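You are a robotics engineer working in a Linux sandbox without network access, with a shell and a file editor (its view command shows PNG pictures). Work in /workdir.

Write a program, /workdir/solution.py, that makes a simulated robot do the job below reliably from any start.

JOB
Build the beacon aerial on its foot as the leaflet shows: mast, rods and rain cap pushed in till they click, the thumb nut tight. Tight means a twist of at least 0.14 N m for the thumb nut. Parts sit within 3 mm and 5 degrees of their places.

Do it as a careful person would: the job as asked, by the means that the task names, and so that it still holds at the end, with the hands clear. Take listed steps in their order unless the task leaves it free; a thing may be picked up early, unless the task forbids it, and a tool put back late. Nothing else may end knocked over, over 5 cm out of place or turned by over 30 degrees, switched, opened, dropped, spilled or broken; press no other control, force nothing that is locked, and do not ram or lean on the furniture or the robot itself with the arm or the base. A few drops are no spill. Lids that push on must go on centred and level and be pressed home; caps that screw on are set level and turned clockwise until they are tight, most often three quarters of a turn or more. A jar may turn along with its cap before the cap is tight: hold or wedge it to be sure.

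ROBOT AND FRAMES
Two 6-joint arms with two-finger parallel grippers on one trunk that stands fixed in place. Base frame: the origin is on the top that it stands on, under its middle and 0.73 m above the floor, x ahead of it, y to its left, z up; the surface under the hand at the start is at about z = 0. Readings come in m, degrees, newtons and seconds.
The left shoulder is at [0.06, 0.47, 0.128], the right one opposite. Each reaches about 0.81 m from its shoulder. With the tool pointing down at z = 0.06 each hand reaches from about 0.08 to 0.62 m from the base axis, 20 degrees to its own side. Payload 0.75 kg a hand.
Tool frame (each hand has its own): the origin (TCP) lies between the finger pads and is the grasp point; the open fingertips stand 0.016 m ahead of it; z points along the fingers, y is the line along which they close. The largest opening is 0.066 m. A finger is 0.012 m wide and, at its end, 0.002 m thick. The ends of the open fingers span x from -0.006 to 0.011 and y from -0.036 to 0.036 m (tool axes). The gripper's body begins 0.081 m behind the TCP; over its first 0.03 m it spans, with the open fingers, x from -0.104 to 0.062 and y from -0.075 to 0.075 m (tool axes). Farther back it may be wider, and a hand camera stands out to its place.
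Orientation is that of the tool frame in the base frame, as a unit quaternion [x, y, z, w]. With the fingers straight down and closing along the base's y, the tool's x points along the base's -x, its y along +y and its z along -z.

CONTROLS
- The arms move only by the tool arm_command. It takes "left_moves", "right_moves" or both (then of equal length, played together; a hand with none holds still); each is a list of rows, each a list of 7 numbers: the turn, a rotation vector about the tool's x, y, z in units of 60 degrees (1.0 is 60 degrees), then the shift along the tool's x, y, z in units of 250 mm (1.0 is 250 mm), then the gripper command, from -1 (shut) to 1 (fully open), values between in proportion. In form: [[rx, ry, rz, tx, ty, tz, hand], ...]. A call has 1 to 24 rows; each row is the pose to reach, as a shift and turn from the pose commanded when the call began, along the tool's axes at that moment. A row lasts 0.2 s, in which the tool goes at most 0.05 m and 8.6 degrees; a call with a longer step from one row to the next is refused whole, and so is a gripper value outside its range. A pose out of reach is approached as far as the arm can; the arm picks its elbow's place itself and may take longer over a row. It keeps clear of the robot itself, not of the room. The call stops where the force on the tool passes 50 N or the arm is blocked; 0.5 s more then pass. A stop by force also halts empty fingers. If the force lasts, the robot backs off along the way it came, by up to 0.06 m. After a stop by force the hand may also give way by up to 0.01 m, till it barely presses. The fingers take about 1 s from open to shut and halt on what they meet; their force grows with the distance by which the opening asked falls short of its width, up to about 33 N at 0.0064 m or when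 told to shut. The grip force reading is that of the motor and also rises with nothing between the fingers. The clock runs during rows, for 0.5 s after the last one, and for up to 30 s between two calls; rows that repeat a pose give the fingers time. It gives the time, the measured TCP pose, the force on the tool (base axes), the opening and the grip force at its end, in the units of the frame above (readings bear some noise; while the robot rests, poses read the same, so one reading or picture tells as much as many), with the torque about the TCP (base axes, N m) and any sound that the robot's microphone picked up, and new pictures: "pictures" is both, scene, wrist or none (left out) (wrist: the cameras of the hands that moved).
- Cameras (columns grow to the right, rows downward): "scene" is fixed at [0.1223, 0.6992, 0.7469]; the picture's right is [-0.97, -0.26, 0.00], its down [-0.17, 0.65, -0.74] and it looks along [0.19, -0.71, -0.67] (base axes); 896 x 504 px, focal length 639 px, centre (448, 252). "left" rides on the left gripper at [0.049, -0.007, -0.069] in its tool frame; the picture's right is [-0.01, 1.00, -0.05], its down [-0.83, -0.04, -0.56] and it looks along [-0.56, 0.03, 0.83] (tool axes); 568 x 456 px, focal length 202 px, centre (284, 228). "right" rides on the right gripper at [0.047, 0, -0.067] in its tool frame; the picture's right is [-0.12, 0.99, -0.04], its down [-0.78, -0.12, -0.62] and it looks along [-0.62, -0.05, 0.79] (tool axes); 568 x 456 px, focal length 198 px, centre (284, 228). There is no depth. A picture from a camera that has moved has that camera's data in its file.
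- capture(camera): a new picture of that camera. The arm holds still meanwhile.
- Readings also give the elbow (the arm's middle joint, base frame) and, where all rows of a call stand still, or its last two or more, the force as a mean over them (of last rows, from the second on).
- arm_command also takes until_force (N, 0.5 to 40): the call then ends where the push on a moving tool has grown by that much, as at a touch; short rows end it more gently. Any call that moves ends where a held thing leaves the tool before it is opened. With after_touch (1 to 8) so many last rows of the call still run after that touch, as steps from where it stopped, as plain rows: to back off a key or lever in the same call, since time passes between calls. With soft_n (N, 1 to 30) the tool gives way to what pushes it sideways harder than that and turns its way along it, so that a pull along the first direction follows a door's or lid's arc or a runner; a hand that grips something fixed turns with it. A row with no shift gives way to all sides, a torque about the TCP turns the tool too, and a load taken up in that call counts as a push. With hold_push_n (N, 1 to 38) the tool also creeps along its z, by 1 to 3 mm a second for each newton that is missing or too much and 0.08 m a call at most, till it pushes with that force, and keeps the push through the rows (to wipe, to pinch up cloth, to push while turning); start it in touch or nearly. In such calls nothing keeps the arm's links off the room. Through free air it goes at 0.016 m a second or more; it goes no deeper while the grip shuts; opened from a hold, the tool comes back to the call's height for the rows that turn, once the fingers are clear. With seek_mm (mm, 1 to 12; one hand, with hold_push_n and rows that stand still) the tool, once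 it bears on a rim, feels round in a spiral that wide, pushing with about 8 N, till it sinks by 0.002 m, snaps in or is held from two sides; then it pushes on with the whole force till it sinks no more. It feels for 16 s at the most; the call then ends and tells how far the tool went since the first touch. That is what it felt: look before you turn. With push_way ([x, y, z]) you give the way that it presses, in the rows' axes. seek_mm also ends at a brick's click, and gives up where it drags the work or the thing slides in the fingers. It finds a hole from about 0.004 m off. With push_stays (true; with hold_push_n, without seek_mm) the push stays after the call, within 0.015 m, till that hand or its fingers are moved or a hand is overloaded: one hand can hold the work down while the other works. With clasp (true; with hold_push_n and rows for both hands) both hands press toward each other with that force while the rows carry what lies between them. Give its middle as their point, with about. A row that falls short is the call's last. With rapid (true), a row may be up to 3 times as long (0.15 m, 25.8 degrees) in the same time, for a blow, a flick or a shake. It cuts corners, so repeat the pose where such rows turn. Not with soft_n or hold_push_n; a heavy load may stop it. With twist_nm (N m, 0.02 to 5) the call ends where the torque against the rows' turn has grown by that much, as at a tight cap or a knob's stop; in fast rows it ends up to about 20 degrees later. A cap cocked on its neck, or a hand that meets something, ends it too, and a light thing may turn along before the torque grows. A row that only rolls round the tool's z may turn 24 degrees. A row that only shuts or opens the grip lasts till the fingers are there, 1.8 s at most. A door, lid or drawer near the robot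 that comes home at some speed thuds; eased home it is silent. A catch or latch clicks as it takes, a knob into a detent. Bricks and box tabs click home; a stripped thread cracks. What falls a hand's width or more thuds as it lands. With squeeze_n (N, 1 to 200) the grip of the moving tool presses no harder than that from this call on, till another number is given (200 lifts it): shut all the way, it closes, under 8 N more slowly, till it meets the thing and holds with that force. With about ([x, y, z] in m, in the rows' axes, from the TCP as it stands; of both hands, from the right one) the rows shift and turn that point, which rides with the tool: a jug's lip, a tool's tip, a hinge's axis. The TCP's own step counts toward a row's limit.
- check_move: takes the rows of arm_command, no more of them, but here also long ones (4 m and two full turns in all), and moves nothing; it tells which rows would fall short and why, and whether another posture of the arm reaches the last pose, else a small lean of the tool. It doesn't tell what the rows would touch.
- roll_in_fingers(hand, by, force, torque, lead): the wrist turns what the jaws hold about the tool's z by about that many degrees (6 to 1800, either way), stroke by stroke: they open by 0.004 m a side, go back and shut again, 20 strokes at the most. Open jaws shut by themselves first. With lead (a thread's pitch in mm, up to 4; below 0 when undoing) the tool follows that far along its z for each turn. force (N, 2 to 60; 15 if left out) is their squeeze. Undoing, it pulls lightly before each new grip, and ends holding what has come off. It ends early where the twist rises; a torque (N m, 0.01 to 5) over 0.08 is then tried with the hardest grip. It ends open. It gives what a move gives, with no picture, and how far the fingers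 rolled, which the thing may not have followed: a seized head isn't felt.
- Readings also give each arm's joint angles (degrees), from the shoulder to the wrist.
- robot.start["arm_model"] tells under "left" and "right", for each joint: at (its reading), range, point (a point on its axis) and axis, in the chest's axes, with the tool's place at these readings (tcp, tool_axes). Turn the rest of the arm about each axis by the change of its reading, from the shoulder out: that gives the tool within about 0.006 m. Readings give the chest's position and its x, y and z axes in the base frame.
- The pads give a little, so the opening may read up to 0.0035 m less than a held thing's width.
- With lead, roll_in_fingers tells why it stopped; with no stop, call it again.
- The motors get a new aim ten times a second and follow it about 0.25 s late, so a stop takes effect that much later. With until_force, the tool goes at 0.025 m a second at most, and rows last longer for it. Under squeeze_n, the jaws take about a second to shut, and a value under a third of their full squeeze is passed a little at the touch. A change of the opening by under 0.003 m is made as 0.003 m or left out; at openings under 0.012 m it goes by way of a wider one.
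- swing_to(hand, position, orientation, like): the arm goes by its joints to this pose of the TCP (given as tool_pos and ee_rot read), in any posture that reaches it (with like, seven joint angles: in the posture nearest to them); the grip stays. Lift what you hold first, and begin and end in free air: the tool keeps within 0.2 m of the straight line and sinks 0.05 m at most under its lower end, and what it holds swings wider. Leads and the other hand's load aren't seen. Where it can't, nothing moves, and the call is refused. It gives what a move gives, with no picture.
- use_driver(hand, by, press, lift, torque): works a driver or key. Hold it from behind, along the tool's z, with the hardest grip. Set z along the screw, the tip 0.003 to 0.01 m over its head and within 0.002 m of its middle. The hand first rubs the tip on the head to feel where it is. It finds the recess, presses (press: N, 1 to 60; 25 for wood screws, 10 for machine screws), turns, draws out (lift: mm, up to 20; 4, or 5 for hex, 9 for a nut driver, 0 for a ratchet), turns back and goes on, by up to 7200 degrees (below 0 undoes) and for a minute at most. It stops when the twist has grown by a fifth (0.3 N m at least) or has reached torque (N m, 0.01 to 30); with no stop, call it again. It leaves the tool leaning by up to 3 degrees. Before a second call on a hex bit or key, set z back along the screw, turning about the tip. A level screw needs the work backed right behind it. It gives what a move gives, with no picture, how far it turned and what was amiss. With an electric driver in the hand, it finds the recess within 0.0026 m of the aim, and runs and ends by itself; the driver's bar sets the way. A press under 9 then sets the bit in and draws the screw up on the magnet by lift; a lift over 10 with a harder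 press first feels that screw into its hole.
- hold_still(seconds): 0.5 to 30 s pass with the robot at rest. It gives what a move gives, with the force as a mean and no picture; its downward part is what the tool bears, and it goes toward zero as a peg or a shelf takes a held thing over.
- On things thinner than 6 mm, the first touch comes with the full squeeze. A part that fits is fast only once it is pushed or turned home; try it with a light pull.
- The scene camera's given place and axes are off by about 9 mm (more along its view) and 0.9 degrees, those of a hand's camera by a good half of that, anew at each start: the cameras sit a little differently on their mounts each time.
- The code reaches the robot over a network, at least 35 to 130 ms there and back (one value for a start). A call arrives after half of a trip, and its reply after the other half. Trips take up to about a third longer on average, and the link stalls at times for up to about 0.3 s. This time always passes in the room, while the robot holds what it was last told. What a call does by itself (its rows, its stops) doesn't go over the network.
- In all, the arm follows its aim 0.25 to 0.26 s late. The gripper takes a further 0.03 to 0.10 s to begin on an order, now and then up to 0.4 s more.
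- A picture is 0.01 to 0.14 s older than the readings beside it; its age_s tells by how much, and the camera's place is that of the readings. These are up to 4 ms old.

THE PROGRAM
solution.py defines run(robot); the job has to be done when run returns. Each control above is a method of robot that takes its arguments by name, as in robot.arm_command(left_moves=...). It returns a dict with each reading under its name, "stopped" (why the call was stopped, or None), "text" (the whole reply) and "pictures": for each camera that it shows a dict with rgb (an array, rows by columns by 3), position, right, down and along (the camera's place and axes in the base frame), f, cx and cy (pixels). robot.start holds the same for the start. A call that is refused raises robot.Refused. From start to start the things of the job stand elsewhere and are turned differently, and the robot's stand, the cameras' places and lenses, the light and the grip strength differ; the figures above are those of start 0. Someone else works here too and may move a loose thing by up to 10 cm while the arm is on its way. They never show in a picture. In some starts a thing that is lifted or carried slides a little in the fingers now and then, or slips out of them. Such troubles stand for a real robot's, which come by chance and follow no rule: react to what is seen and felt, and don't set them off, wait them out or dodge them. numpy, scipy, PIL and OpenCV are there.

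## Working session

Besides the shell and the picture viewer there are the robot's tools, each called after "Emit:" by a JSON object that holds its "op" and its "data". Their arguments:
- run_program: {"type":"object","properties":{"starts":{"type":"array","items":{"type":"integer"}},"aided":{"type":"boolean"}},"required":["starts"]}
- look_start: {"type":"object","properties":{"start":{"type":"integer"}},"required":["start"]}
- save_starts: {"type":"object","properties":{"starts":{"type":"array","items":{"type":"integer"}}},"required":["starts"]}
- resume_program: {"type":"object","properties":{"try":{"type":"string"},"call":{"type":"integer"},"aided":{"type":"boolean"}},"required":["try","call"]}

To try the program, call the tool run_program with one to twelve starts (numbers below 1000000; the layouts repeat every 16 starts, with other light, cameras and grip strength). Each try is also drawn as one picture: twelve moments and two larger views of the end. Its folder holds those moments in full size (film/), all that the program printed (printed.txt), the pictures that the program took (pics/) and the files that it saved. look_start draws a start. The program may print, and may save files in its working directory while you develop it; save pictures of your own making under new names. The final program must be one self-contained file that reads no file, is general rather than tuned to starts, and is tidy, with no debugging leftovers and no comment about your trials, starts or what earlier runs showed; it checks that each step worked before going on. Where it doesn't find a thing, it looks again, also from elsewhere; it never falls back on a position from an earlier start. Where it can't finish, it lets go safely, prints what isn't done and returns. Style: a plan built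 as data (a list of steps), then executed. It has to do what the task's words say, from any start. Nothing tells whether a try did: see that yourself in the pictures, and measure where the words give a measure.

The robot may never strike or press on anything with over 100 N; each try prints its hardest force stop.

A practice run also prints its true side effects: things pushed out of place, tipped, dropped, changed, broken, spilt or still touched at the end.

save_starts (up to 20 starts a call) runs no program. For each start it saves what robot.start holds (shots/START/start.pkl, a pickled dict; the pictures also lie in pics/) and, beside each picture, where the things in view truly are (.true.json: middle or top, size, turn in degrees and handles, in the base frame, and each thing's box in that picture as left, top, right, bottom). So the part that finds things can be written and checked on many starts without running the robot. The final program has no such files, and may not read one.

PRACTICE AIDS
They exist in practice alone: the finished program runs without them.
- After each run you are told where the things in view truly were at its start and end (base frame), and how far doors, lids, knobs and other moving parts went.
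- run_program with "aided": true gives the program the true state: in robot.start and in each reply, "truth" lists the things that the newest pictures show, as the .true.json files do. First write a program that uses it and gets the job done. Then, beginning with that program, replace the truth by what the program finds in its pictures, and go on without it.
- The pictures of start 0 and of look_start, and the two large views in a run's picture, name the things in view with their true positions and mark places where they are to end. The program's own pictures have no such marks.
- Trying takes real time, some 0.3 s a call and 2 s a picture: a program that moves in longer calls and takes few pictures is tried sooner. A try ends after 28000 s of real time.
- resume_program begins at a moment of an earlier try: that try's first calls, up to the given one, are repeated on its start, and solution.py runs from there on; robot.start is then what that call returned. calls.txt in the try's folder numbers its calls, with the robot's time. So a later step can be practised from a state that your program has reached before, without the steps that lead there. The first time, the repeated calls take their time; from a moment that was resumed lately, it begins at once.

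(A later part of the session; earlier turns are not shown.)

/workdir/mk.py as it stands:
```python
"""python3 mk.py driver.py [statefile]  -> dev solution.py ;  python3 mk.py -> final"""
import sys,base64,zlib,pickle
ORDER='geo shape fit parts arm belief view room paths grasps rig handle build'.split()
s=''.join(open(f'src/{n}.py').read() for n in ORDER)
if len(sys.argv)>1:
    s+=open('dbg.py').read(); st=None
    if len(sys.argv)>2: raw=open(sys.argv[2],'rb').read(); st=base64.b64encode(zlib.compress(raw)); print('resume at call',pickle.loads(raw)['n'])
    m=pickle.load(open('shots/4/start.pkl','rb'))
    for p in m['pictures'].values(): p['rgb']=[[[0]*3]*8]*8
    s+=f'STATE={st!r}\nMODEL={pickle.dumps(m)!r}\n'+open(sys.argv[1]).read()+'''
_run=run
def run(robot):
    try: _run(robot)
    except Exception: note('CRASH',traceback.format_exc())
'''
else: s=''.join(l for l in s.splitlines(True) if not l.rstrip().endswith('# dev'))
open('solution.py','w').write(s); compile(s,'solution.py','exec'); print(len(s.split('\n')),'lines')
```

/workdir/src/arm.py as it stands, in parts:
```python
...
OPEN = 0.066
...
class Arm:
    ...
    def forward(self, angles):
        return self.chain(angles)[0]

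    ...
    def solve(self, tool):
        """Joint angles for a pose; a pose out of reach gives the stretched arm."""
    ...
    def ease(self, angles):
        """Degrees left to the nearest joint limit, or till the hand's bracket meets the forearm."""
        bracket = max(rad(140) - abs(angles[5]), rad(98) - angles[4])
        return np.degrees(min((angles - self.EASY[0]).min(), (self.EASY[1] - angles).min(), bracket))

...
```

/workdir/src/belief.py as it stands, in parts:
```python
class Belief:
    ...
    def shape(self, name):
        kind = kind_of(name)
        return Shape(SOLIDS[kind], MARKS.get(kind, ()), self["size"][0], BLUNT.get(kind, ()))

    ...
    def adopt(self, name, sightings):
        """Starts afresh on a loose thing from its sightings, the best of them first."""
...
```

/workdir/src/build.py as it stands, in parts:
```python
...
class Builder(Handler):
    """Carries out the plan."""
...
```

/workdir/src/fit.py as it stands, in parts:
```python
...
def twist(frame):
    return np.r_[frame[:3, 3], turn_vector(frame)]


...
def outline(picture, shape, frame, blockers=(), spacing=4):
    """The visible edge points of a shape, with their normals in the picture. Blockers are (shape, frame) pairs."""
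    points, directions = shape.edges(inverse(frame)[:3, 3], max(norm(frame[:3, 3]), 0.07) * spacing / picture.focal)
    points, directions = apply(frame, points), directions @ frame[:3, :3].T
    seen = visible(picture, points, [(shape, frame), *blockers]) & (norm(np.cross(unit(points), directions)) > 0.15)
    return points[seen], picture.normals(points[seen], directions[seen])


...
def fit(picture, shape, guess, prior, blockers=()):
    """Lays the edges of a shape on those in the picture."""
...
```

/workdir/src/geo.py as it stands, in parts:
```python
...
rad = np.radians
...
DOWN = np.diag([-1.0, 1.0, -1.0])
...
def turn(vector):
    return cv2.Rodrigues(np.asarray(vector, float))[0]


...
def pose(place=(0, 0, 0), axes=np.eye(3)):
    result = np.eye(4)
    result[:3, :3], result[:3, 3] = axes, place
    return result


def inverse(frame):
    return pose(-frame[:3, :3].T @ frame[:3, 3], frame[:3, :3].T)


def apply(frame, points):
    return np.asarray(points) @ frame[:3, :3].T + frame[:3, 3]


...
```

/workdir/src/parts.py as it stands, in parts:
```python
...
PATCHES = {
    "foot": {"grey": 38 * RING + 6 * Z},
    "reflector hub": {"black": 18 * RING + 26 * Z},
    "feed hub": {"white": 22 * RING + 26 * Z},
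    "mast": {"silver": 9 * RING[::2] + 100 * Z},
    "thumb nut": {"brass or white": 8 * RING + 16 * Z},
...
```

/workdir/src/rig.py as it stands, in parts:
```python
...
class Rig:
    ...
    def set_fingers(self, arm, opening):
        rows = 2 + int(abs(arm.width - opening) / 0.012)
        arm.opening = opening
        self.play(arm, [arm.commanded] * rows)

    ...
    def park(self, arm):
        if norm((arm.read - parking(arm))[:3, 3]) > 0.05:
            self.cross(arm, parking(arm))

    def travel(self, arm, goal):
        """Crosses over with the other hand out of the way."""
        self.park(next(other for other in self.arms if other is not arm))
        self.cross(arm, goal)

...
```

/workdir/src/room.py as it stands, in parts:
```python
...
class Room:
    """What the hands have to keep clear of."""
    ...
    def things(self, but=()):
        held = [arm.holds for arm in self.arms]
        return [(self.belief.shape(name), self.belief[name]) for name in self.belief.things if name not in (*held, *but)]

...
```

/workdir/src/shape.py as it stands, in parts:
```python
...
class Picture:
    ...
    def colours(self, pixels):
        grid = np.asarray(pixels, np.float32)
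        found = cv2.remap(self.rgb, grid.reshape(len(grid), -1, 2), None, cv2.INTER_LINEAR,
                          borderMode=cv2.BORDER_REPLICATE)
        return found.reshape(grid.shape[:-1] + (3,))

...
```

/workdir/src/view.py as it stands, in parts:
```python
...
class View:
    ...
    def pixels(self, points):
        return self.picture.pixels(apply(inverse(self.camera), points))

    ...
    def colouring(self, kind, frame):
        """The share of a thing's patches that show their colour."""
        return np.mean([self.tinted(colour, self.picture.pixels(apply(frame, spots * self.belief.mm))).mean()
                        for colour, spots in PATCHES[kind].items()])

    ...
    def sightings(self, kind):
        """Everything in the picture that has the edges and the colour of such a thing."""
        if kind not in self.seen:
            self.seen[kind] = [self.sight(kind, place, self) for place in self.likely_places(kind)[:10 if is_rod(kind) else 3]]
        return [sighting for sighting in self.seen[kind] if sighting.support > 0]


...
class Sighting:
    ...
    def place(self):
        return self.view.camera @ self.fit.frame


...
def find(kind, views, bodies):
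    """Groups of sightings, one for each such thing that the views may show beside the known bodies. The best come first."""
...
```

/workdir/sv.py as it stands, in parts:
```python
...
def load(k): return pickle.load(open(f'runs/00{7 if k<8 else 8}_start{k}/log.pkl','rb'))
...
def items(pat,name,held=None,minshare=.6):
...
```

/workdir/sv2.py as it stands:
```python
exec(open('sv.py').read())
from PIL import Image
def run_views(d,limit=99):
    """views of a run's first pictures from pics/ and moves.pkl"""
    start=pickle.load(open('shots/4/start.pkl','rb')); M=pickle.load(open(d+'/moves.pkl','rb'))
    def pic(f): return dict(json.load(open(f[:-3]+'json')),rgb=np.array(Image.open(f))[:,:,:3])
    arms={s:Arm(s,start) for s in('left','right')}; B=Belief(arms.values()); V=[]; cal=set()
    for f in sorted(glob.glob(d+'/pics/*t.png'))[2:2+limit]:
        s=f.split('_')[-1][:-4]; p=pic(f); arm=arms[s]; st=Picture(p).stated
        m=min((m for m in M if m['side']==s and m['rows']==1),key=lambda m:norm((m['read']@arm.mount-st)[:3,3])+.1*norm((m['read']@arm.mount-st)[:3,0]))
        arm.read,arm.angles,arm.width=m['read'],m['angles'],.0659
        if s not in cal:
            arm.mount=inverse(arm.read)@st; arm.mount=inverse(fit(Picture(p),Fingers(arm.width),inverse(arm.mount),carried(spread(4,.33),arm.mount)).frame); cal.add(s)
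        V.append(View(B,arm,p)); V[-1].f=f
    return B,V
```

View /workdir/v/a.png

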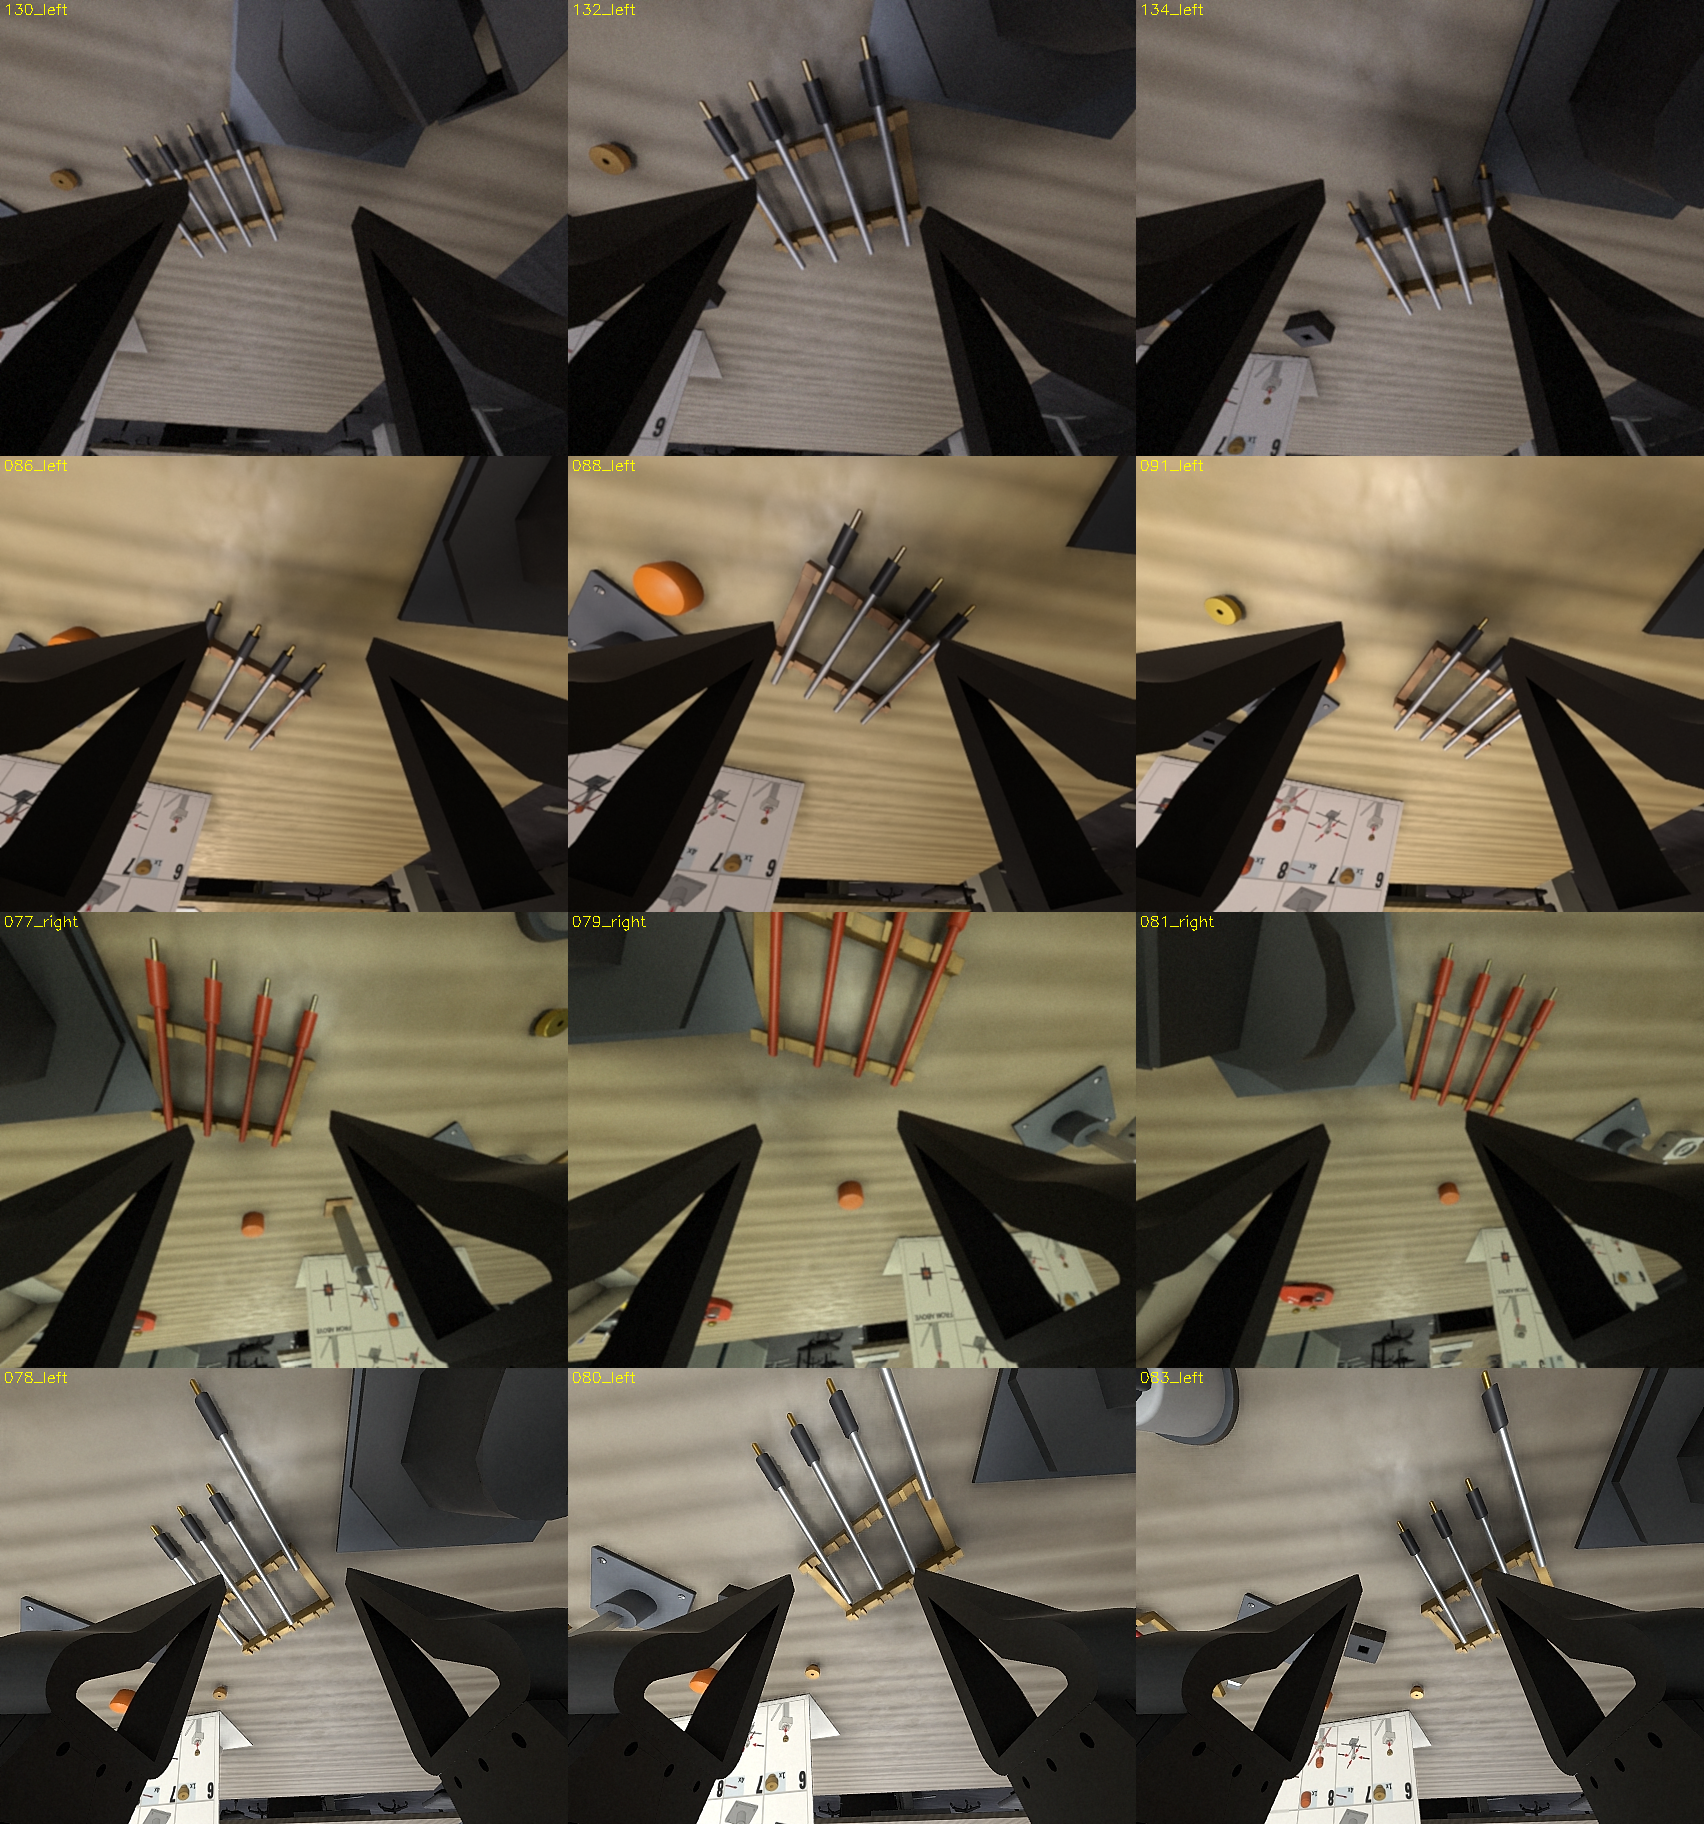

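```bash
cd /workdir && for k in 5 22 29 30; do grep "found.*rod" runs/028_start$k/log.txt | sed 's/ was.*//;s/.*found//' | tr '\n' ';'; echo; done; cat > an52.py <<'EOF'
__name__='x'; exec(open('an23.py').read()); exec(open('sv2.py').read().split('\n',1)[1])
def note(*a): pass
rows=[]
for a in sys.argv[1:]:
    k,kind=a.split(':'); B,V=run_views('runs/028_start'+k); R=Room(B,list({v.arm.side:v.arm for v in V}.values()))
    for n in('foot','rain cap'): B.adopt(n,find(n,V[:12],R.things())[0])
    ims=[]
    for v in V[-3:]:
        v.sightings(kind); im=cv2.resize(v.picture.rgb,None,fx=2,fy=2).astype(np.uint8)
        for s in v.seen[kind][::-1]:
            if s.support<=-.1: continue
            for p in v.picture.pixels(outline(v.picture,B.shape(kind),s.fit.frame,spacing=3)[0]): cv2.circle(im,(int(2*p[0]+1),int(2*p[1]+1)),1,(0,255,0) if s.support>0 else (0,0,255),-1)
        print(k,*['(%.0f %.0f) %.2f/%.1f'%(*s.place[:2,3]*1e3,s.fit.share,v.colouring(kind,s.fit.frame)) for s in v.seen[kind][:7]])
        ims.append(cv2.getRectSubPix(im,(540,440),tuple(2*np.mean([v.picture.pixels(apply(s.fit.frame,.05*Z)) for s in v.seen[kind][:3]] or [[284,200]],0))))
    rows.append(np.hstack(ims))
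Image.fromarray(np.vstack(rows)).save('v/a.png')
EOF
rm -f v/a.png; python3 an52.py "5:reflector rod" "22:reflector rod" "29:dipole rod" "30:reflector rod"
```

```text
 reflector rod 1 [194.1 250.4  17. ] 0.40; reflector rod 2 [155.5 321.9  24.1] 0.51; reflector rod 3 [178.3 285.5  16.7] 0.35;
 reflector rod 1 [215.  295.1  19.8] 0.77; reflector rod 2 [196.1 260.   18.6] 0.55; reflector rod 3 [179.9 223.5  21.1] 0.38;
 reflector rod 1 [244.5 379.2  20.8] 1.49; reflector rod 2 [265.8 417.5  17.7] 1.23; reflector rod 3 [230.2 346.9  18.9] 1.16; reflector rod 4 [212.9 313.4  17.9] 1.02; dipole rod 1 [  64.1 -238.4   21.3] 0.80; dipole rod 2 [  50.2 -273.9   18.3] 0.59; dipole rod 3 [  75.7 -204.    19.5] 0.50;
 reflector rod 1 [101.6 205.2  12.5] 0.84; reflector rod 2 [ 86.5 237.9   9.2] 0.81; reflector rod 3 [120.9 166.7   2.1] 0.81;
5 (154 322) 0.71/1.0 (136 358) 0.58/0.9 (173 287) 0.66/0.9 (158 321) 0.66/1.0 (329 374) 0.27/0.2 (183 373) 0.27/0.8 (302 361) 0.34/0.5
5 (136 357) 0.54/0.9 (191 249) 0.69/0.9 (173 285) 0.67/1.0 (154 321) 0.62/0.9 (191 379) 0.25/0.8 (200 366) 0.29/0.7 (176 302) 0.24/0.3
5 (198 250) 0.62/1.0 (162 322) 0.56/1.0 (180 286) 0.57/1.0 (200 249) 0.59/1.0 (178 286) 0.56/1.0 (214 267) 0.38/0.3 (166 324) 0.53/1.0
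22 (172 219) 0.55/1.0 (212 288) 0.66/1.0 (193 254) 0.61/0.9 (180 215) 0.50/0.7 (208 288) 0.59/1.0 (191 254) 0.62/0.9 (214 288) 0.58/1.0
22 (195 261) 0.51/0.7 (216 296) 0.64/0.9 (175 227) 0.66/0.5 (216 296) 0.52/0.9 (175 227) 0.65/0.5 (256 267) 0.42/0.3 (155 193) 0.56/0.4
22 (162 190) 0.51/1.0 (524 116) 0.62/0.3 (262 36) 0.31/0.9 (162 189) 0.48/1.0 (166 199) 0.21/0.5 (184 209) 0.33/0.6 (254 214) 0.30/0.4
29 (52 -271) 0.78/1.0 (38 -308) 0.76/0.5 (78 -198) 0.68/0.5 (40 -302) 0.43/0.6 (98 -322) 0.39/0.9 (65 -235) 0.77/0.5 (218 -291) 0.38/0.2
29 (204 -288) 0.36/0.4 (221 -290) 0.28/0.6 (184 -347) 0.22/0.8 (192 -324) 0.32/0.2 (216 -255) 0.47/0.8 (234 -254) 0.39/0.7 (109 -265) 0.24/0.7
29 (66 -234) 0.70/1.0 (39 -307) 0.61/1.0 (79 -198) 0.65/0.8 (53 -270) 0.65/1.0 (108 -255) 0.47/0.8 (218 -250) 0.33/0.8 (65 -250) 0.36/0.2
30 (15 240) 0.60/1.0 (80 234) 0.65/1.0 (114 168) 0.73/0.9 (98 200) 0.71/1.0 (180 324) 0.58/0.4 (292 276) 0.36/0.3 (162 364) 0.50/0.8
30 (103 199) 0.58/1.0 (119 166) 0.70/1.0 (85 231) 0.50/1.0 (281 245) 0.50/0.2 (184 323) 0.49/0.7 (251 218) 0.33/0.7 (268 63) 0.24/0.5
30 (115 162) 0.57/1.0 (18 236) 0.52/1.0 (99 195) 0.68/1.0 (83 228) 0.65/1.0 (187 323) 0.53/0.3 (126 164) 0.38/0.1 (109 163) 0.45/0.9
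```

View /workdir/v/a.png

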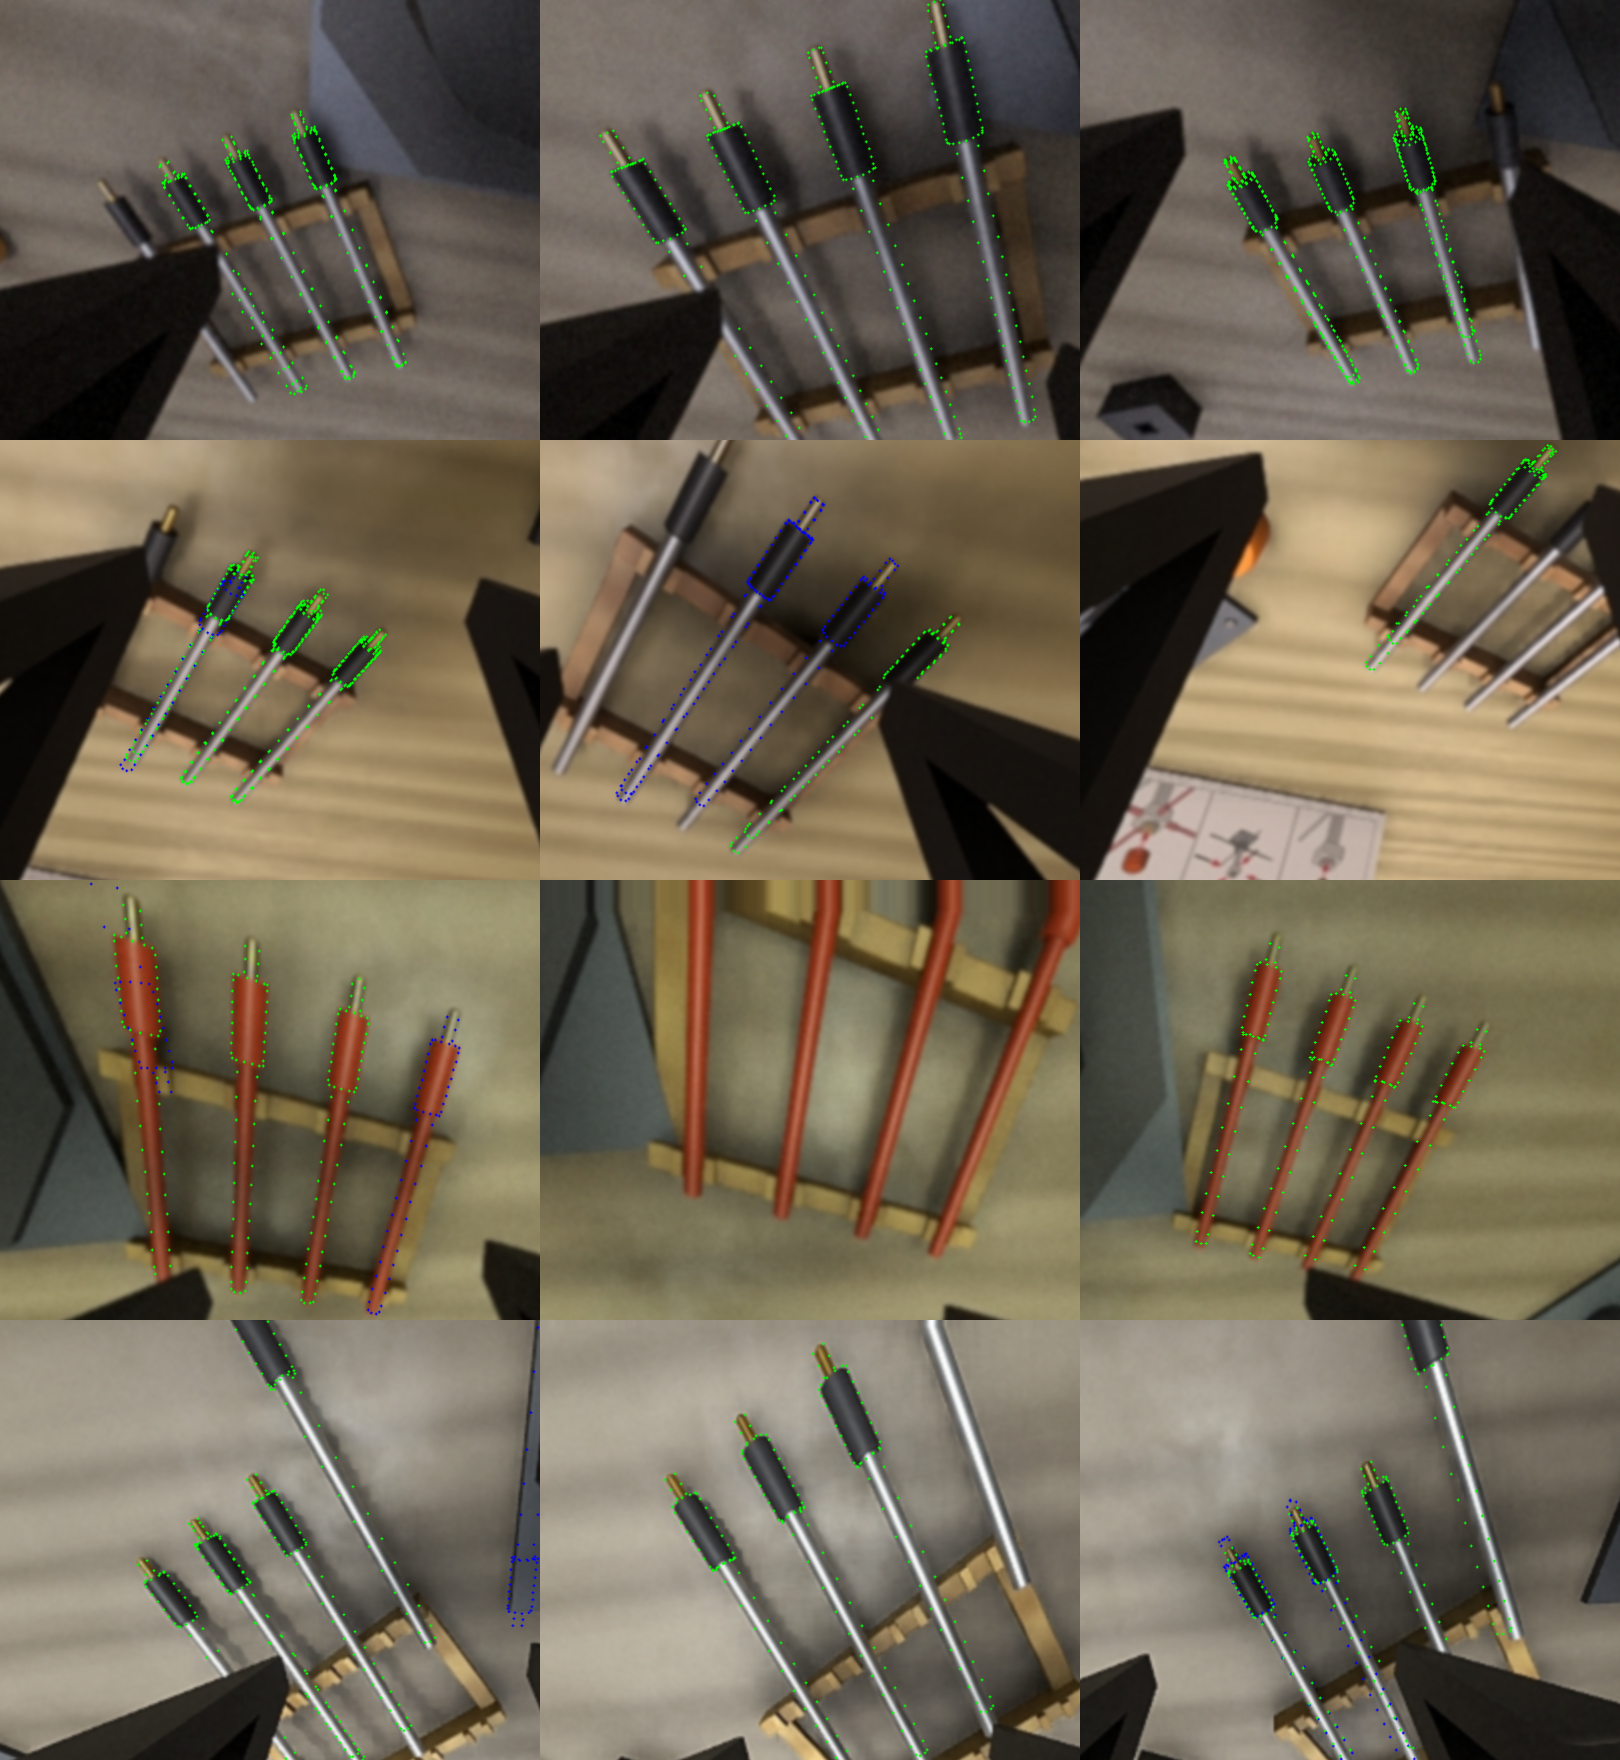

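```bash
cd /workdir && cat > an53.py <<'EOF'
__name__='x'; exec(open('an23.py').read()); exec(open('sv2.py').read().split('\n',1)[1])
def note(*a): pass
for a in sys.argv[1:]:
    k,kind,i=a.split(':'); B,V=run_views('runs/028_start'+k); v=V[int(i)]; v.sightings(kind)
    for s in sorted(v.seen[kind],key=lambda s:-s.fit.share)[:3]:
        for c,sp in PATCHES[kind].items():
            r,g,b=np.log((v.picture.colours(v.picture.pixels(apply(s.fit.frame,sp*B.mm)))+4)/(v.wood+4)).T; print(c,np.median([np.maximum(r,b),r-b,r+b-2*g],1).round(2),end=' ')
        print()
EOF
python3 an53.py "22:reflector rod:-2" "29:dipole rod:-3"; grep -v "inch\|push gap" runs/028_start24/log.txt | sed -n '/LOCATED/,/TROUBLE/p' | sed 's/hand out of reach, approached as far as the arm can//' | cut -c1-190 | head -32
```

```text
black [ 0.2  -0.29  0.18] plug [-0.06  0.01  0.01] silver [ 0.33 -0.3   0.19] 
black [-1.26 -0.35  0.26] plug [ 0.21 -0.18  0.08] silver [ 0.33 -0.4   0.2 ] 
black [-1.51 -0.34  0.26] plug [ 0.03  0.03 -0.09] silver [ 0.3  -0.42  0.2 ] 
red [0.03 1.21 0.52] plug [ 0.34 -0.09 -0.01] 
red [-0.01  1.23  0.53] plug [ 0.27 -0.02 -0.09] 
red [-0.04  1.16  0.55] plug [ 0.2  -0.13  0.02] 
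[96 227s] LOCATED reflector hub [  98.5 -317.4    0.4] 0.67 was [ 192.7 -344.6   -0. ]
[96 227s] PLAN reflector hub right -0.6 None
[99 237s]   track reflector hub ok 0.83/125 [-0.4  1.5 -1.9] [-0.3  0.4 -0.4] s 0.954
[100 238s] TEXT ["right : row 3 (row 3: the arm would meet the robot's body; short by 0.012 m and 0.0 degrees)"]
[101 239s] TEXT ["right : row 1 (row 1: the arm would meet the robot's body; short by 0.009 m and 1.0 degrees)"]
[102 240s] TEXT ["right : row 1 (row 1: the arm would meet the robot's body; short by 0.01 m and 0.0 degrees)"]
[103 241s]   track reflector hub ok 0.84/144 [ 0.1  0.  -0.5] [-0.3  0.2 -0.2] s 0.954
[104 242s] TEXT ["right : row 1 (row 1: the arm would meet the robot's body; short by 0.01 m and 0.0 degrees)"]
[105 243s] TEXT ["right : row 1 (row 1: the arm would meet the robot's body; short by 0.009 m and 0.0 degrees)"]
[106 244s] TEXT ["right : row 1 (row 1: the arm would meet the robot's body; short by 0.009 m and 0.0 degrees)"]
[107 245s]   track reflector hub ok 0.85/146 [-0.1 -0.1 -0.1] [-0.2  0.2 -0.1] s 0.955
[108 246s] TEXT ["right : row 1 (row 1: the arm would meet the robot's body; short by 0.012 m and 1.0 degrees)"]
[109 247s] TEXT ["right : row 1 (row 1: the arm would meet the robot's body; short by 0.013 m and 1.0 degrees)"]
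[110 248s] TEXT ["right : row 1 (row 1: the arm would meet the robot's body; short by 0.012 m and 1.0 degrees)"]
[111 249s] TEXT ["right : row 1 (row 1: the arm would meet the robot's body; short by 0.011 m and 2.0 degrees)"]
[112 250s] TEXT ["right : row 1 (row 1: the arm would meet the robot's body; short by 0.012 m and 2.0 degrees)"]
[113 251s] TEXT ["right : row 1 (row 1: the arm would meet the robot's body; short by 0.01 m and 3.0 degrees)"]
[114 254s] grip reflector hub 0.0 of 47.7
[115 257s] CLOSER reflector hub [  97.4 -317.2   -0.1] []
[121 270s] LOCATED reflector hub [  97.6 -317.2    0.5] 1.19 was [  97.4 -317.2   -0.1]
[121 270s] PLAN reflector hub right -0.6 None
[123 275s]   track reflector hub ok 0.97/117 [-0.2  0.6 -0.9] [-0.7  0.1  0.1] s 0.955
[124 277s] TEXT ["right : row 6 (row 6: the arm would meet the robot's body; short by 0.007 m and 1.0 degrees)"]
[125 278s] TEXT ["right : row 1 (row 1: the arm would meet the robot's body; short by 0.012 m and 1.0 degrees)"]
[126 279s] TEXT ["right : row 1 (row 1: the arm would meet the robot's body; short by 0.013 m and 1.0 degrees)"]
[127 280s]   track reflector hub ok 0.88/138 [-0.2 -0.3 -0.6] [-0.2  0.2 -0.2] s 0.955
[128 281s] TEXT ["right : row 1 (row 1: the arm would meet the robot's body; short by 0.01 m and 1.0 degrees)"]
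[129 282s] TEXT ["right : row 1 (row 1: the arm would meet the robot's body; short by 0.01 m and 1.0 degrees)"]
[130 283s] TEXT ["right : row 1 (row 1: the arm would meet the robot's body; short by 0.01 m and 1.0 degrees)"]
[131 284s]   track reflector hub ok 0.87/135 [-0.1 -0.1 -0.2] [-0.2  0.2 -0.1] s 0.955
[132 285s] TEXT ["right : row 1 (row 1: the arm would meet the robot's body; short by 0.012 m and 2.0 degrees)"]
[133 286s] TEXT ["right : row 1 (row 1: the arm would meet the robot's body; short by 0.012 m and 2.0 degrees)"]
```

```bash
cd /workdir && grep -v "inch\|push gap\|TEXT" runs/028_start24/log.txt | sed -n '/^.134/,/TROUBLE/p;/^.13[5-9]/,/TROUBLE/p' | uniq | grep -v "track.* ok" | cut -c1-150 | head -24; grep "TEXT" runs/028_start24/log.txt | awk '{print $1}' | tr '\n' ' ' | cut -c1-600; python3 - <<'EOF'
import pickle,numpy as np
np.set_printoptions(precision=2,suppress=True,linewidth=200)
M=pickle.load(open('/workdir/runs/028_start24/moves.pkl','rb'))
for m in M:
    if m['n'] in(99,103,113): print(m['n'],np.degrees(m['q']).round(),m['read'][:3].T.ravel())
EOF
```

```text
[138 296s] grip reflector hub 0.0 of 47.7
[139 300s] CLOSER reflector hub [  96.9 -317.1   -0. ] []
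[144 306s] route right 17 spare -13
[147 310s] LOCATED reflector hub [  97.4 -318.2   -1.3] 1.17 was [  96.9 -317.1   -0. ]
[147 310s] PLAN reflector hub right -0.7 None
[147 310s] route right 12 spare -10
[165 342s] grip reflector hub 0.0 of 47.7
[166 344s] CLOSER reflector hub [  96.9 -317.8   -0.1] []
[173 352s] LOCATED reflector hub [  97.3 -318.     0.1] 0.87 was [  96.9 -317.8   -0.1]
[173 352s] PLAN reflector hub right -0.7 None
[190 372s] grip reflector hub 47.3 of 47.8
[207 402s]   track foot NO 0.00/0 [0. 0. 0.] [0. 0. 0.] s 0.955
[217 429s]   track foot NO 0.00/0 [0. 0. 0.] [0. 0. 0.] s 0.955
[254 473s] TRY reflector hub (0, 0) gap 445.7 False
[264 485s]   track foot NO 0.00/0 [0. 0. 0.] [0. 0. 0.] s 0.955
[265 486s]   track foot NO 0.00/0 [0. 0. 0.] [0. 0. 0.] s 0.955
[318 569s] TRY reflector hub (0, 0) gap 171.0 False
[349 627s] TRY reflector hub (0, 0) gap 191.3 False
[356 652s]   track foot NO 0.00/0 [0. 0. 0.] [0. 0. 0.] s 0.955
[357 653s]   track foot NO 0.00/0 [0. 0. 0.] [0. 0. 0.] s 0.955
[374 684s] TRY reflector hub (1.5, 0) gap 198.1 False
[381 702s]   track foot NO 0.00/0 [0. 0. 0.] [0. 0. 0.] s 0.955
[382 704s]   track foot NO 0.00/0 [0. 0. 0.] [0. 0. 0.] s 0.955
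[414 750s] TRY reflector hub (-1.5, 0) gap 458.5 False
[100 [101 [102 [104 [105 [106 [108 [109 [110 [111 [112 [113 [124 [125 [126 [128 [129 [130 [132 [133 [134 [135 [137 [140 [143 [145 [148 [155 [156 [157 [159 [160 [161 [162 [163 [164 [167 [169 [171 [172 [174 [176 [177 [178 [180 [181 [182 [184 [185 [186 [187 [188 [189 [193 [194 [195 [197 [198 [199 [200 [203 [204 [205 [206 [208 [209 [213 [215 [216 [218 [219 [220 [221 [222 [223 [224 [225 [226 [227 [228 [229 [230 [231 [232 [233 [234 [236 [237 [238 [239 [240 [241 [243 [245 [246 [247 [252 [253 [255 [256 [257 [258 [259 [260 [261 [262 [263 [266 [267 [268 [271 [272 [273 [274 [275 [276 [277 [278 [279 [280 
99 [103. -16. 143. -19.  76. 148.] [-0.69  0.53 -0.48  0.61  0.79  0.01  0.39 -0.29 -0.88  0.09 -0.32  0.08]
103 [103. -12. 145. -19.  72. 151.] [-0.69  0.53 -0.49  0.61  0.79  0.01  0.39 -0.3  -0.87  0.09 -0.32  0.06]
113 [103. -12. 145. -19.  72. 151.] [-0.69  0.53 -0.49  0.61  0.79  0.01  0.39 -0.3  -0.87  0.09 -0.32  0.06]
```

View /workdir/runs/028_start24/film.png

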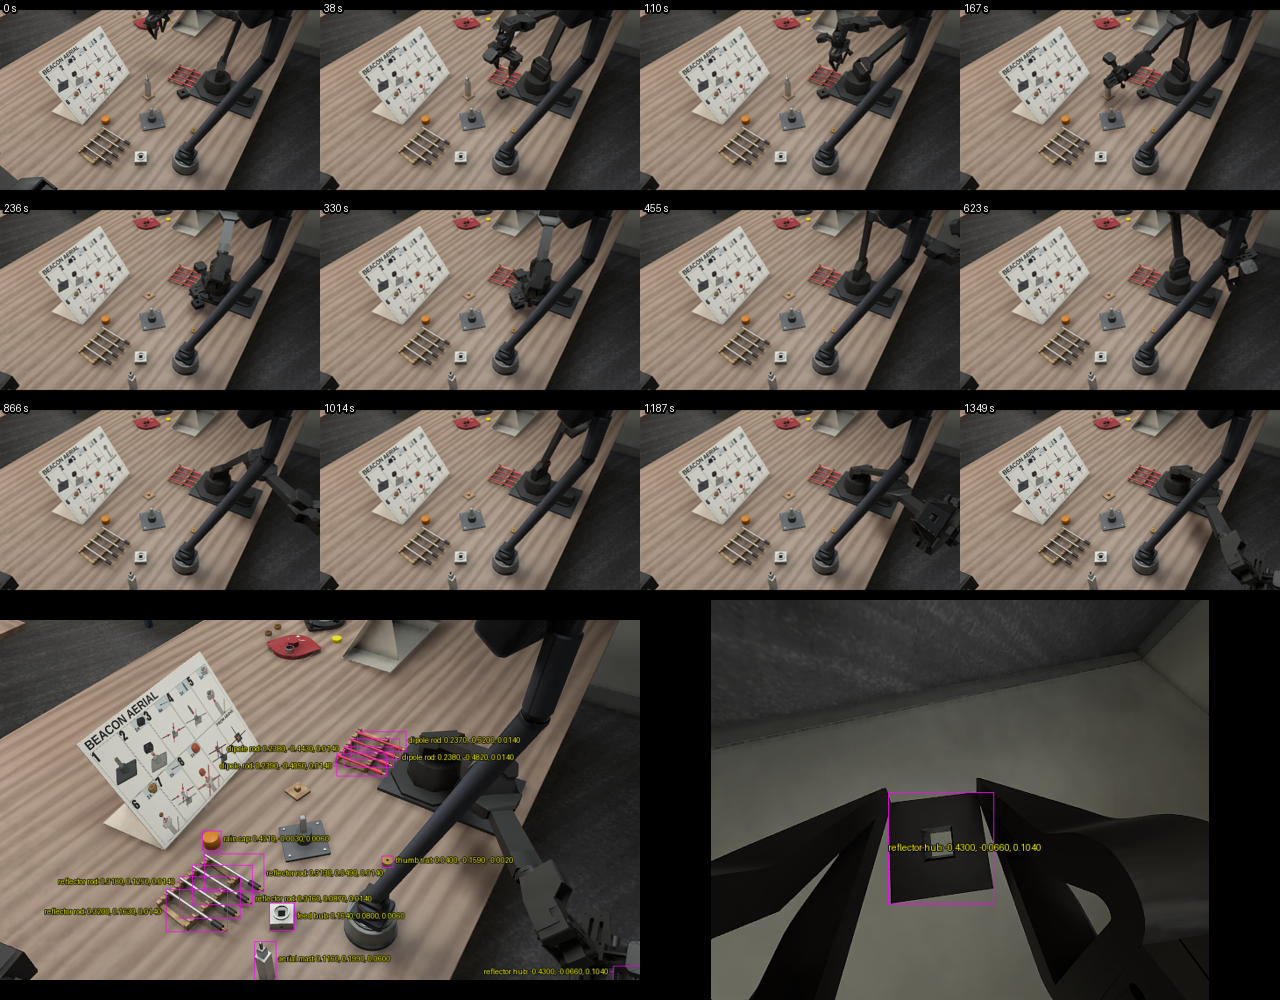

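```bash
cd /workdir && grep "TEXT" runs/028_start24/log.txt | sed -n '/^.137/,/^.209/p' | sed 's/TEXT ..right hand out of reach, approached as far as the arm can//; s/the arm would meet the robot.s body/BODY/g; s/ degrees//; s/short by//' | grep -v "^.1\(5[6-9]\|6[0-3]\|7[7-8]\|8[0-8]\)" | cut -c1-230; python3 - <<'EOF'
import pickle,numpy as np
np.set_printoptions(precision=0,suppress=True,linewidth=200)
M=pickle.load(open('/workdir/runs/028_start24/moves.pkl','rb'))
for m in M:
    if 136<m['n']<152 or 164<m['n']<177 or 188<m['n']<198: print(m['n'],m['rows'],np.degrees(m['angles']),np.degrees(m['cmd']-m['q']),m['read'][:3,3]*1e3)
EOF
```

```text
[137 294s] : row 7 (row 7: BODY;  0.01 m and 2.0)"]
[140 301s] : row 4 (row 4: joint 6 at its end (1 is at the shoulder);  0.004 m and 2.0)']
[143 305s] : row 2 (row 2: joint 6 at its end (1 is at the shoulder);  0.005 m and 2.0)']
[145 308s] : row 1 (row 1: joint 6 at its end (1 is at the shoulder);  0.025 m and 8.0)']
[148 313s] : row 1 (row 1: joint 6 at its end (1 is at the shoulder);  0.013 m and 6.0)']
[155 330s] : row 1 (row 1: BODY;  0.005 m and 1.0)"]
[164 339s] : row 1 (row 1: BODY;  0.012 m and 1.0)"]
[167 346s] : row 1 (row 1: BODY;  0.035 m and 8.0)"]
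[169 348s] : row 1 (row 1: BODY;  0.014 m and 8.0)"]
[171 350s] : row 3 (row 3: joint 6 at its end (1 is at the shoulder);  0.022 m and 9.0)']
[172 351s] : row 1 (row 1: joint 6 at its end (1 is at the shoulder);  0.014 m and 7.0)']
[174 354s] : row 1 (row 1: joint 6 at its end (1 is at the shoulder);  0.02 m and 7.0)']
[176 357s] : row 4 (row 4: BODY;  0.005 m and 2.0)"]
[189 370s] : row 1 (row 1: BODY;  0.005 m and 2.0)"]
[193 377s] : row 4 (row 4: joint 6 at its end (1 is at the shoulder);  0.034 m and 9.0)']
[194 381s] : row 18 (row 18: joint 5 at its end (1 is at the shoulder);  0.006 m and 2.0)']
[195 382s] : row 2 (row 2: BODY;  0.022 m and 0.0)"]
[197 385s] : row 1 (row 1: BODY;  0.012 m and 2.0)"]
[198 386s] : row 1 (row 1: BODY;  0.013 m and 1.0)"]
[199 387s] : row 1 (row 1: BODY;  0.015 m and 1.0)"]
[200 388s] : row 1 (row 1: BODY;  0.012 m and 1.0)"]
[203 398s] : row 3 (row 3: the arm is stretched;  0.004 m and 0.0)']
[204 400s] : row 1 (row 1: the arm is stretched;  0.013 m and 1.0)']
[205 400s] : row 1 (row 1: the arm is stretched;  0.008 m and 1.0)']
[206 401s] : row 1 (row 1: the arm is stretched;  0.01 m and 2.0)']
[208 406s] : row 11 (row 11: joint 5 at its end (1 is at the shoulder);  0.006 m and 1.0)']
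[209 407s] : row 2 (row 2: joint 5 at its end (1 is at the shoulder);  0.012 m and 2.0)']
137 12 [101. -24. 144.  -1.  74. 143.] [-184.  106.   38. -132.   77. -290.] [  36. -327.   83.]
138 7 [101. -24. 144.  -1.  74. 143.] [-184.  106.   38. -132.   77. -290.] [  36. -327.   83.]
139 7 [101. -24. 144.  -1.  74. 143.] [-184.  106.   38. -132.   77. -290.] [  36. -328.   83.]
141 25 [137. -42. 142. -27.  87. 144.] [-65.  19. -11.  28. -15. -70.] [  35. -323.  160.]
142 1 [137. -42. 142. -27.  87. 144.] [-65.  19. -11.  28. -15. -70.] [  35. -323.  160.]
143 12 [166. -35. 143. -32.  98. 175.] [-118.    8.  -10.   33.  -25. -125.] [   5. -349.  163.]
144 1 [166. -35. 143. -32.  98. 175.] [-118.    8.  -10.   33.  -26. -125.] [   6. -349.  163.]
146 22 [162. -35. 147. -34.  94. 173.] [-108.  -14.  -11.   35.   -1. -117.] [  19. -339.  147.]
147 1 [162. -35. 147. -34.  94. 173.] [-108.  -14.  -11.   35.   -1. -117.] [  19. -339.  147.]
148 17 [163. -33. 147. -35.  94. 176.] [-59.  18.  -4.  16. -18. -26.] [  14. -335.  147.]
149 1 [163. -33. 147. -36.  94. 176.] [-59.  18.  -4.  17. -18. -26.] [  14. -335.  147.]
151 23 [ 76. -23. 142.  -2.  53. 118.] [-32.  31.  -1.  -1.  -1.   8.] [ 119. -250.   82.]
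165 7 [104.  -8. 146. -20.  66. 153.] [-39.  71.  11.   3. -34.  16.] [  86. -312.   39.]
166 7 [104.  -8. 146. -20.  66. 153.] [-39.  71.  11.   3. -34.  16.] [  86. -312.   38.]
167 16 [104.  -9. 146. -20.  66. 153.] [-32. -15. -14.  21.   5. -78.] [  85. -312.   39.]
168 1 [104.  -9. 146. -20.  66. 153.] [-32. -15. -14.  21.   5. -78.] [  85. -312.   39.]
169 14 [104.  -9. 146. -20.  66. 153.] [ -56.  -18.  -12.   21.    6. -103.] [  85. -312.   39.]
170 1 [104.  -9. 146. -20.  66. 153.] [ -56.  -18.  -12.   21.    6. -103.] [  85. -312.   39.]
172 29 [112.   7. 140. -21.  69. 174.] [ -59.  -56.   -4.   22.   23. -118.] [  64. -307.   13.]
173 1 [112.   7. 140. -21.  69. 174.] [ -59.  -56.   -4.   22.   23. -118.] [  64. -307.   13.]
174 12 [112.   7. 140. -21.  69. 174.] [ -9. -22.   2.   2.   7. -24.] [  64. -307.   13.]
175 1 [112.   7. 140. -21.  69. 174.] [ -9. -22.   2.   2.   7. -24.] [  64. -307.   13.]
176 8 [113.  -1. 145. -22.  68. 170.] [-19. -31.   3.   4.   8. -42.] [  69. -316.   24.]
189 7 [113.  -1. 145. -22.  68. 170.] [-122.  -73.   25.   11.  -29. -210.] [  69. -316.   24.]
190 7 [113.  -2. 145. -21.  67. 170.] [-122.  -73.   25.   11.  -29. -209.] [  69. -316.   25.]
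191 5 [117.  -4. 141. -17.  76. 166.] [ 54. -81.  24.  30.  72. -26.] [  47. -318.   52.]
192 1 [117.  -4. 141. -17.  76. 166.] [ 54. -81.  24.  30.  72. -26.] [  47. -318.   52.]
195 43 [154. -57. 158. -51. 125.  80.] [-113.   65.  -53.   89.  -52. -183.] [ 167. -380.  204.]
196 1 [154. -57. 158. -51. 125.  80.] [-113.   65.  -53.   89.  -52. -184.] [ 167. -380.  204.]
```

```bash
cd /workdir && cat > d5.py <<'EOF'
def run(robot):
    b=Builder(robot); L,R=b.arms; b.park(L); b.travel(R,pose((.25,-.25,.25),DOWN)); rng=np.random.default_rng(0); out=[]
    for opening,count in((OPEN,1100),(.032,500)):
        b.set_fingers(R,opening); n=0
        while n<count:
            c=R.shoulder*[1,1,0] if rng.random()<.7 else np.zeros(3); a=rad(rng.uniform(-20,115)) if c.any() else rad(rng.uniform(-95,40)); d=np.array([np.cos(a),np.sin(a),0])
            p=c+d*(rng.uniform(.1,.24) if c.any() else rng.uniform(.06,.2))+Z*(rng.uniform(.02,.1) if rng.random()<.6 else rng.uniform(.1,.3))
            T=pose(p,turn(Z*rng.uniform(0,6.283))@DOWN@turn(Y*rad(rng.uniform(-42,28)))); o=pose(.09*d+.02*Z)@T
            if min(R.ease(R.solve(T)),R.ease(R.solve(o)))<0: continue
            poses=[R.forward(q) for q in np.linspace(R.solve(R.commanded),R.solve(o),5)[1:]]+[T]
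            rows=[np.r_[s[3:]/rad(60),s[:3]/.25,2*opening/OPEN-1].tolist() for s in(twist(inverse(R.commanded)@e) for e in poses)]
            try: t=robot.check_move(right_moves=rows)['text']
            except robot.Refused as e: t='REF '+str(e)
            out.append((T,opening,t)); n+=1
    pickle.dump(out,open('chk.pkl','wb'))
EOF
python3 mk.py d5.py
```

```text
1775 lines
```

Emit:
{"op": "run_program", "data": {"starts": [4], "aided": true}}

```text
start 4: the program ran to its end; ended at 78 s after 1604 calls; force stops 0; side effects: none; picture: runs/029_start4/film.png
truly, at the start (base frame, m): reflector hub middle [0.179, 0.117, 0.006], turned 131.0 degrees; feed hub middle [0.426, -0.083, 0.009], turned -119.0 degrees; aerial mast middle [0.332, -0.073, 0.072], turned -75.0 degrees; reflector rod middle [0.374, 0.352, 0.017], turned -128.0 degrees; reflector rod middle [0.35, 0.321, 0.017], turned -128.0 degrees; reflector rod middle [0.326, 0.291, 0.017], turned -128.0 degrees; reflector rod middle [0.302, 0.261, 0.017], turned -128.0 degrees; dipole rod middle [0.196, -0.165, 0.017], turned -77.0 degrees; dipole rod middle [0.204, -0.203, 0.017], turned -77.0 degrees; dipole rod middle [0.213, -0.241, 0.017], turned -77.0 degrees; dipole rod middle [0.221, -0.279, 0.017], turned -77.0 degrees; thumb nut middle [0.382, 0.084, 0.002], turned -124.0 degrees; rain cap middle [0.236, -0.088, 0.009], turned 66.0 degrees; reflector rod rack middle [0.347, 0.299, 0.006], turned -128.0 degrees; mast block middle [0.332, -0.073, 0.004], turned -84.0 degrees; dipole rod rack middle [0.229, -0.217, 0.006], turned -77.0 degrees
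truly, at the end (base frame, m): reflector hub middle [0.179, 0.117, 0.006], turned 131.0 degrees; feed hub middle [0.426, -0.083, 0.009], turned -119.0 degrees; aerial mast middle [0.332, -0.073, 0.072], turned -75.0 degrees; reflector rod middle [0.374, 0.352, 0.017], turned -128.0 degrees; reflector rod middle [0.35, 0.321, 0.017], turned -128.0 degrees; reflector rod middle [0.326, 0.291, 0.017], turned -128.0 degrees; reflector rod middle [0.302, 0.261, 0.017], turned -128.0 degrees; dipole rod middle [0.196, -0.165, 0.017], turned -77.0 degrees; dipole rod middle [0.204, -0.203, 0.017], turned -77.0 degrees; dipole rod middle [0.213, -0.241, 0.017], turned -77.0 degrees; dipole rod middle [0.221, -0.279, 0.017], turned -77.0 degrees; thumb nut middle [0.382, 0.084, 0.002], turned -124.0 degrees; rain cap middle [0.236, -0.088, 0.009], turned 66.0 degrees; dipole rod rack middle [0.229, -0.217, 0.006], turned -77.0 degrees; mast block middle [0.332, -0.073, 0.004], turned -84.0 degrees; reflector rod rack middle [0.347, 0.299, 0.006], turned -128.0 degrees
```

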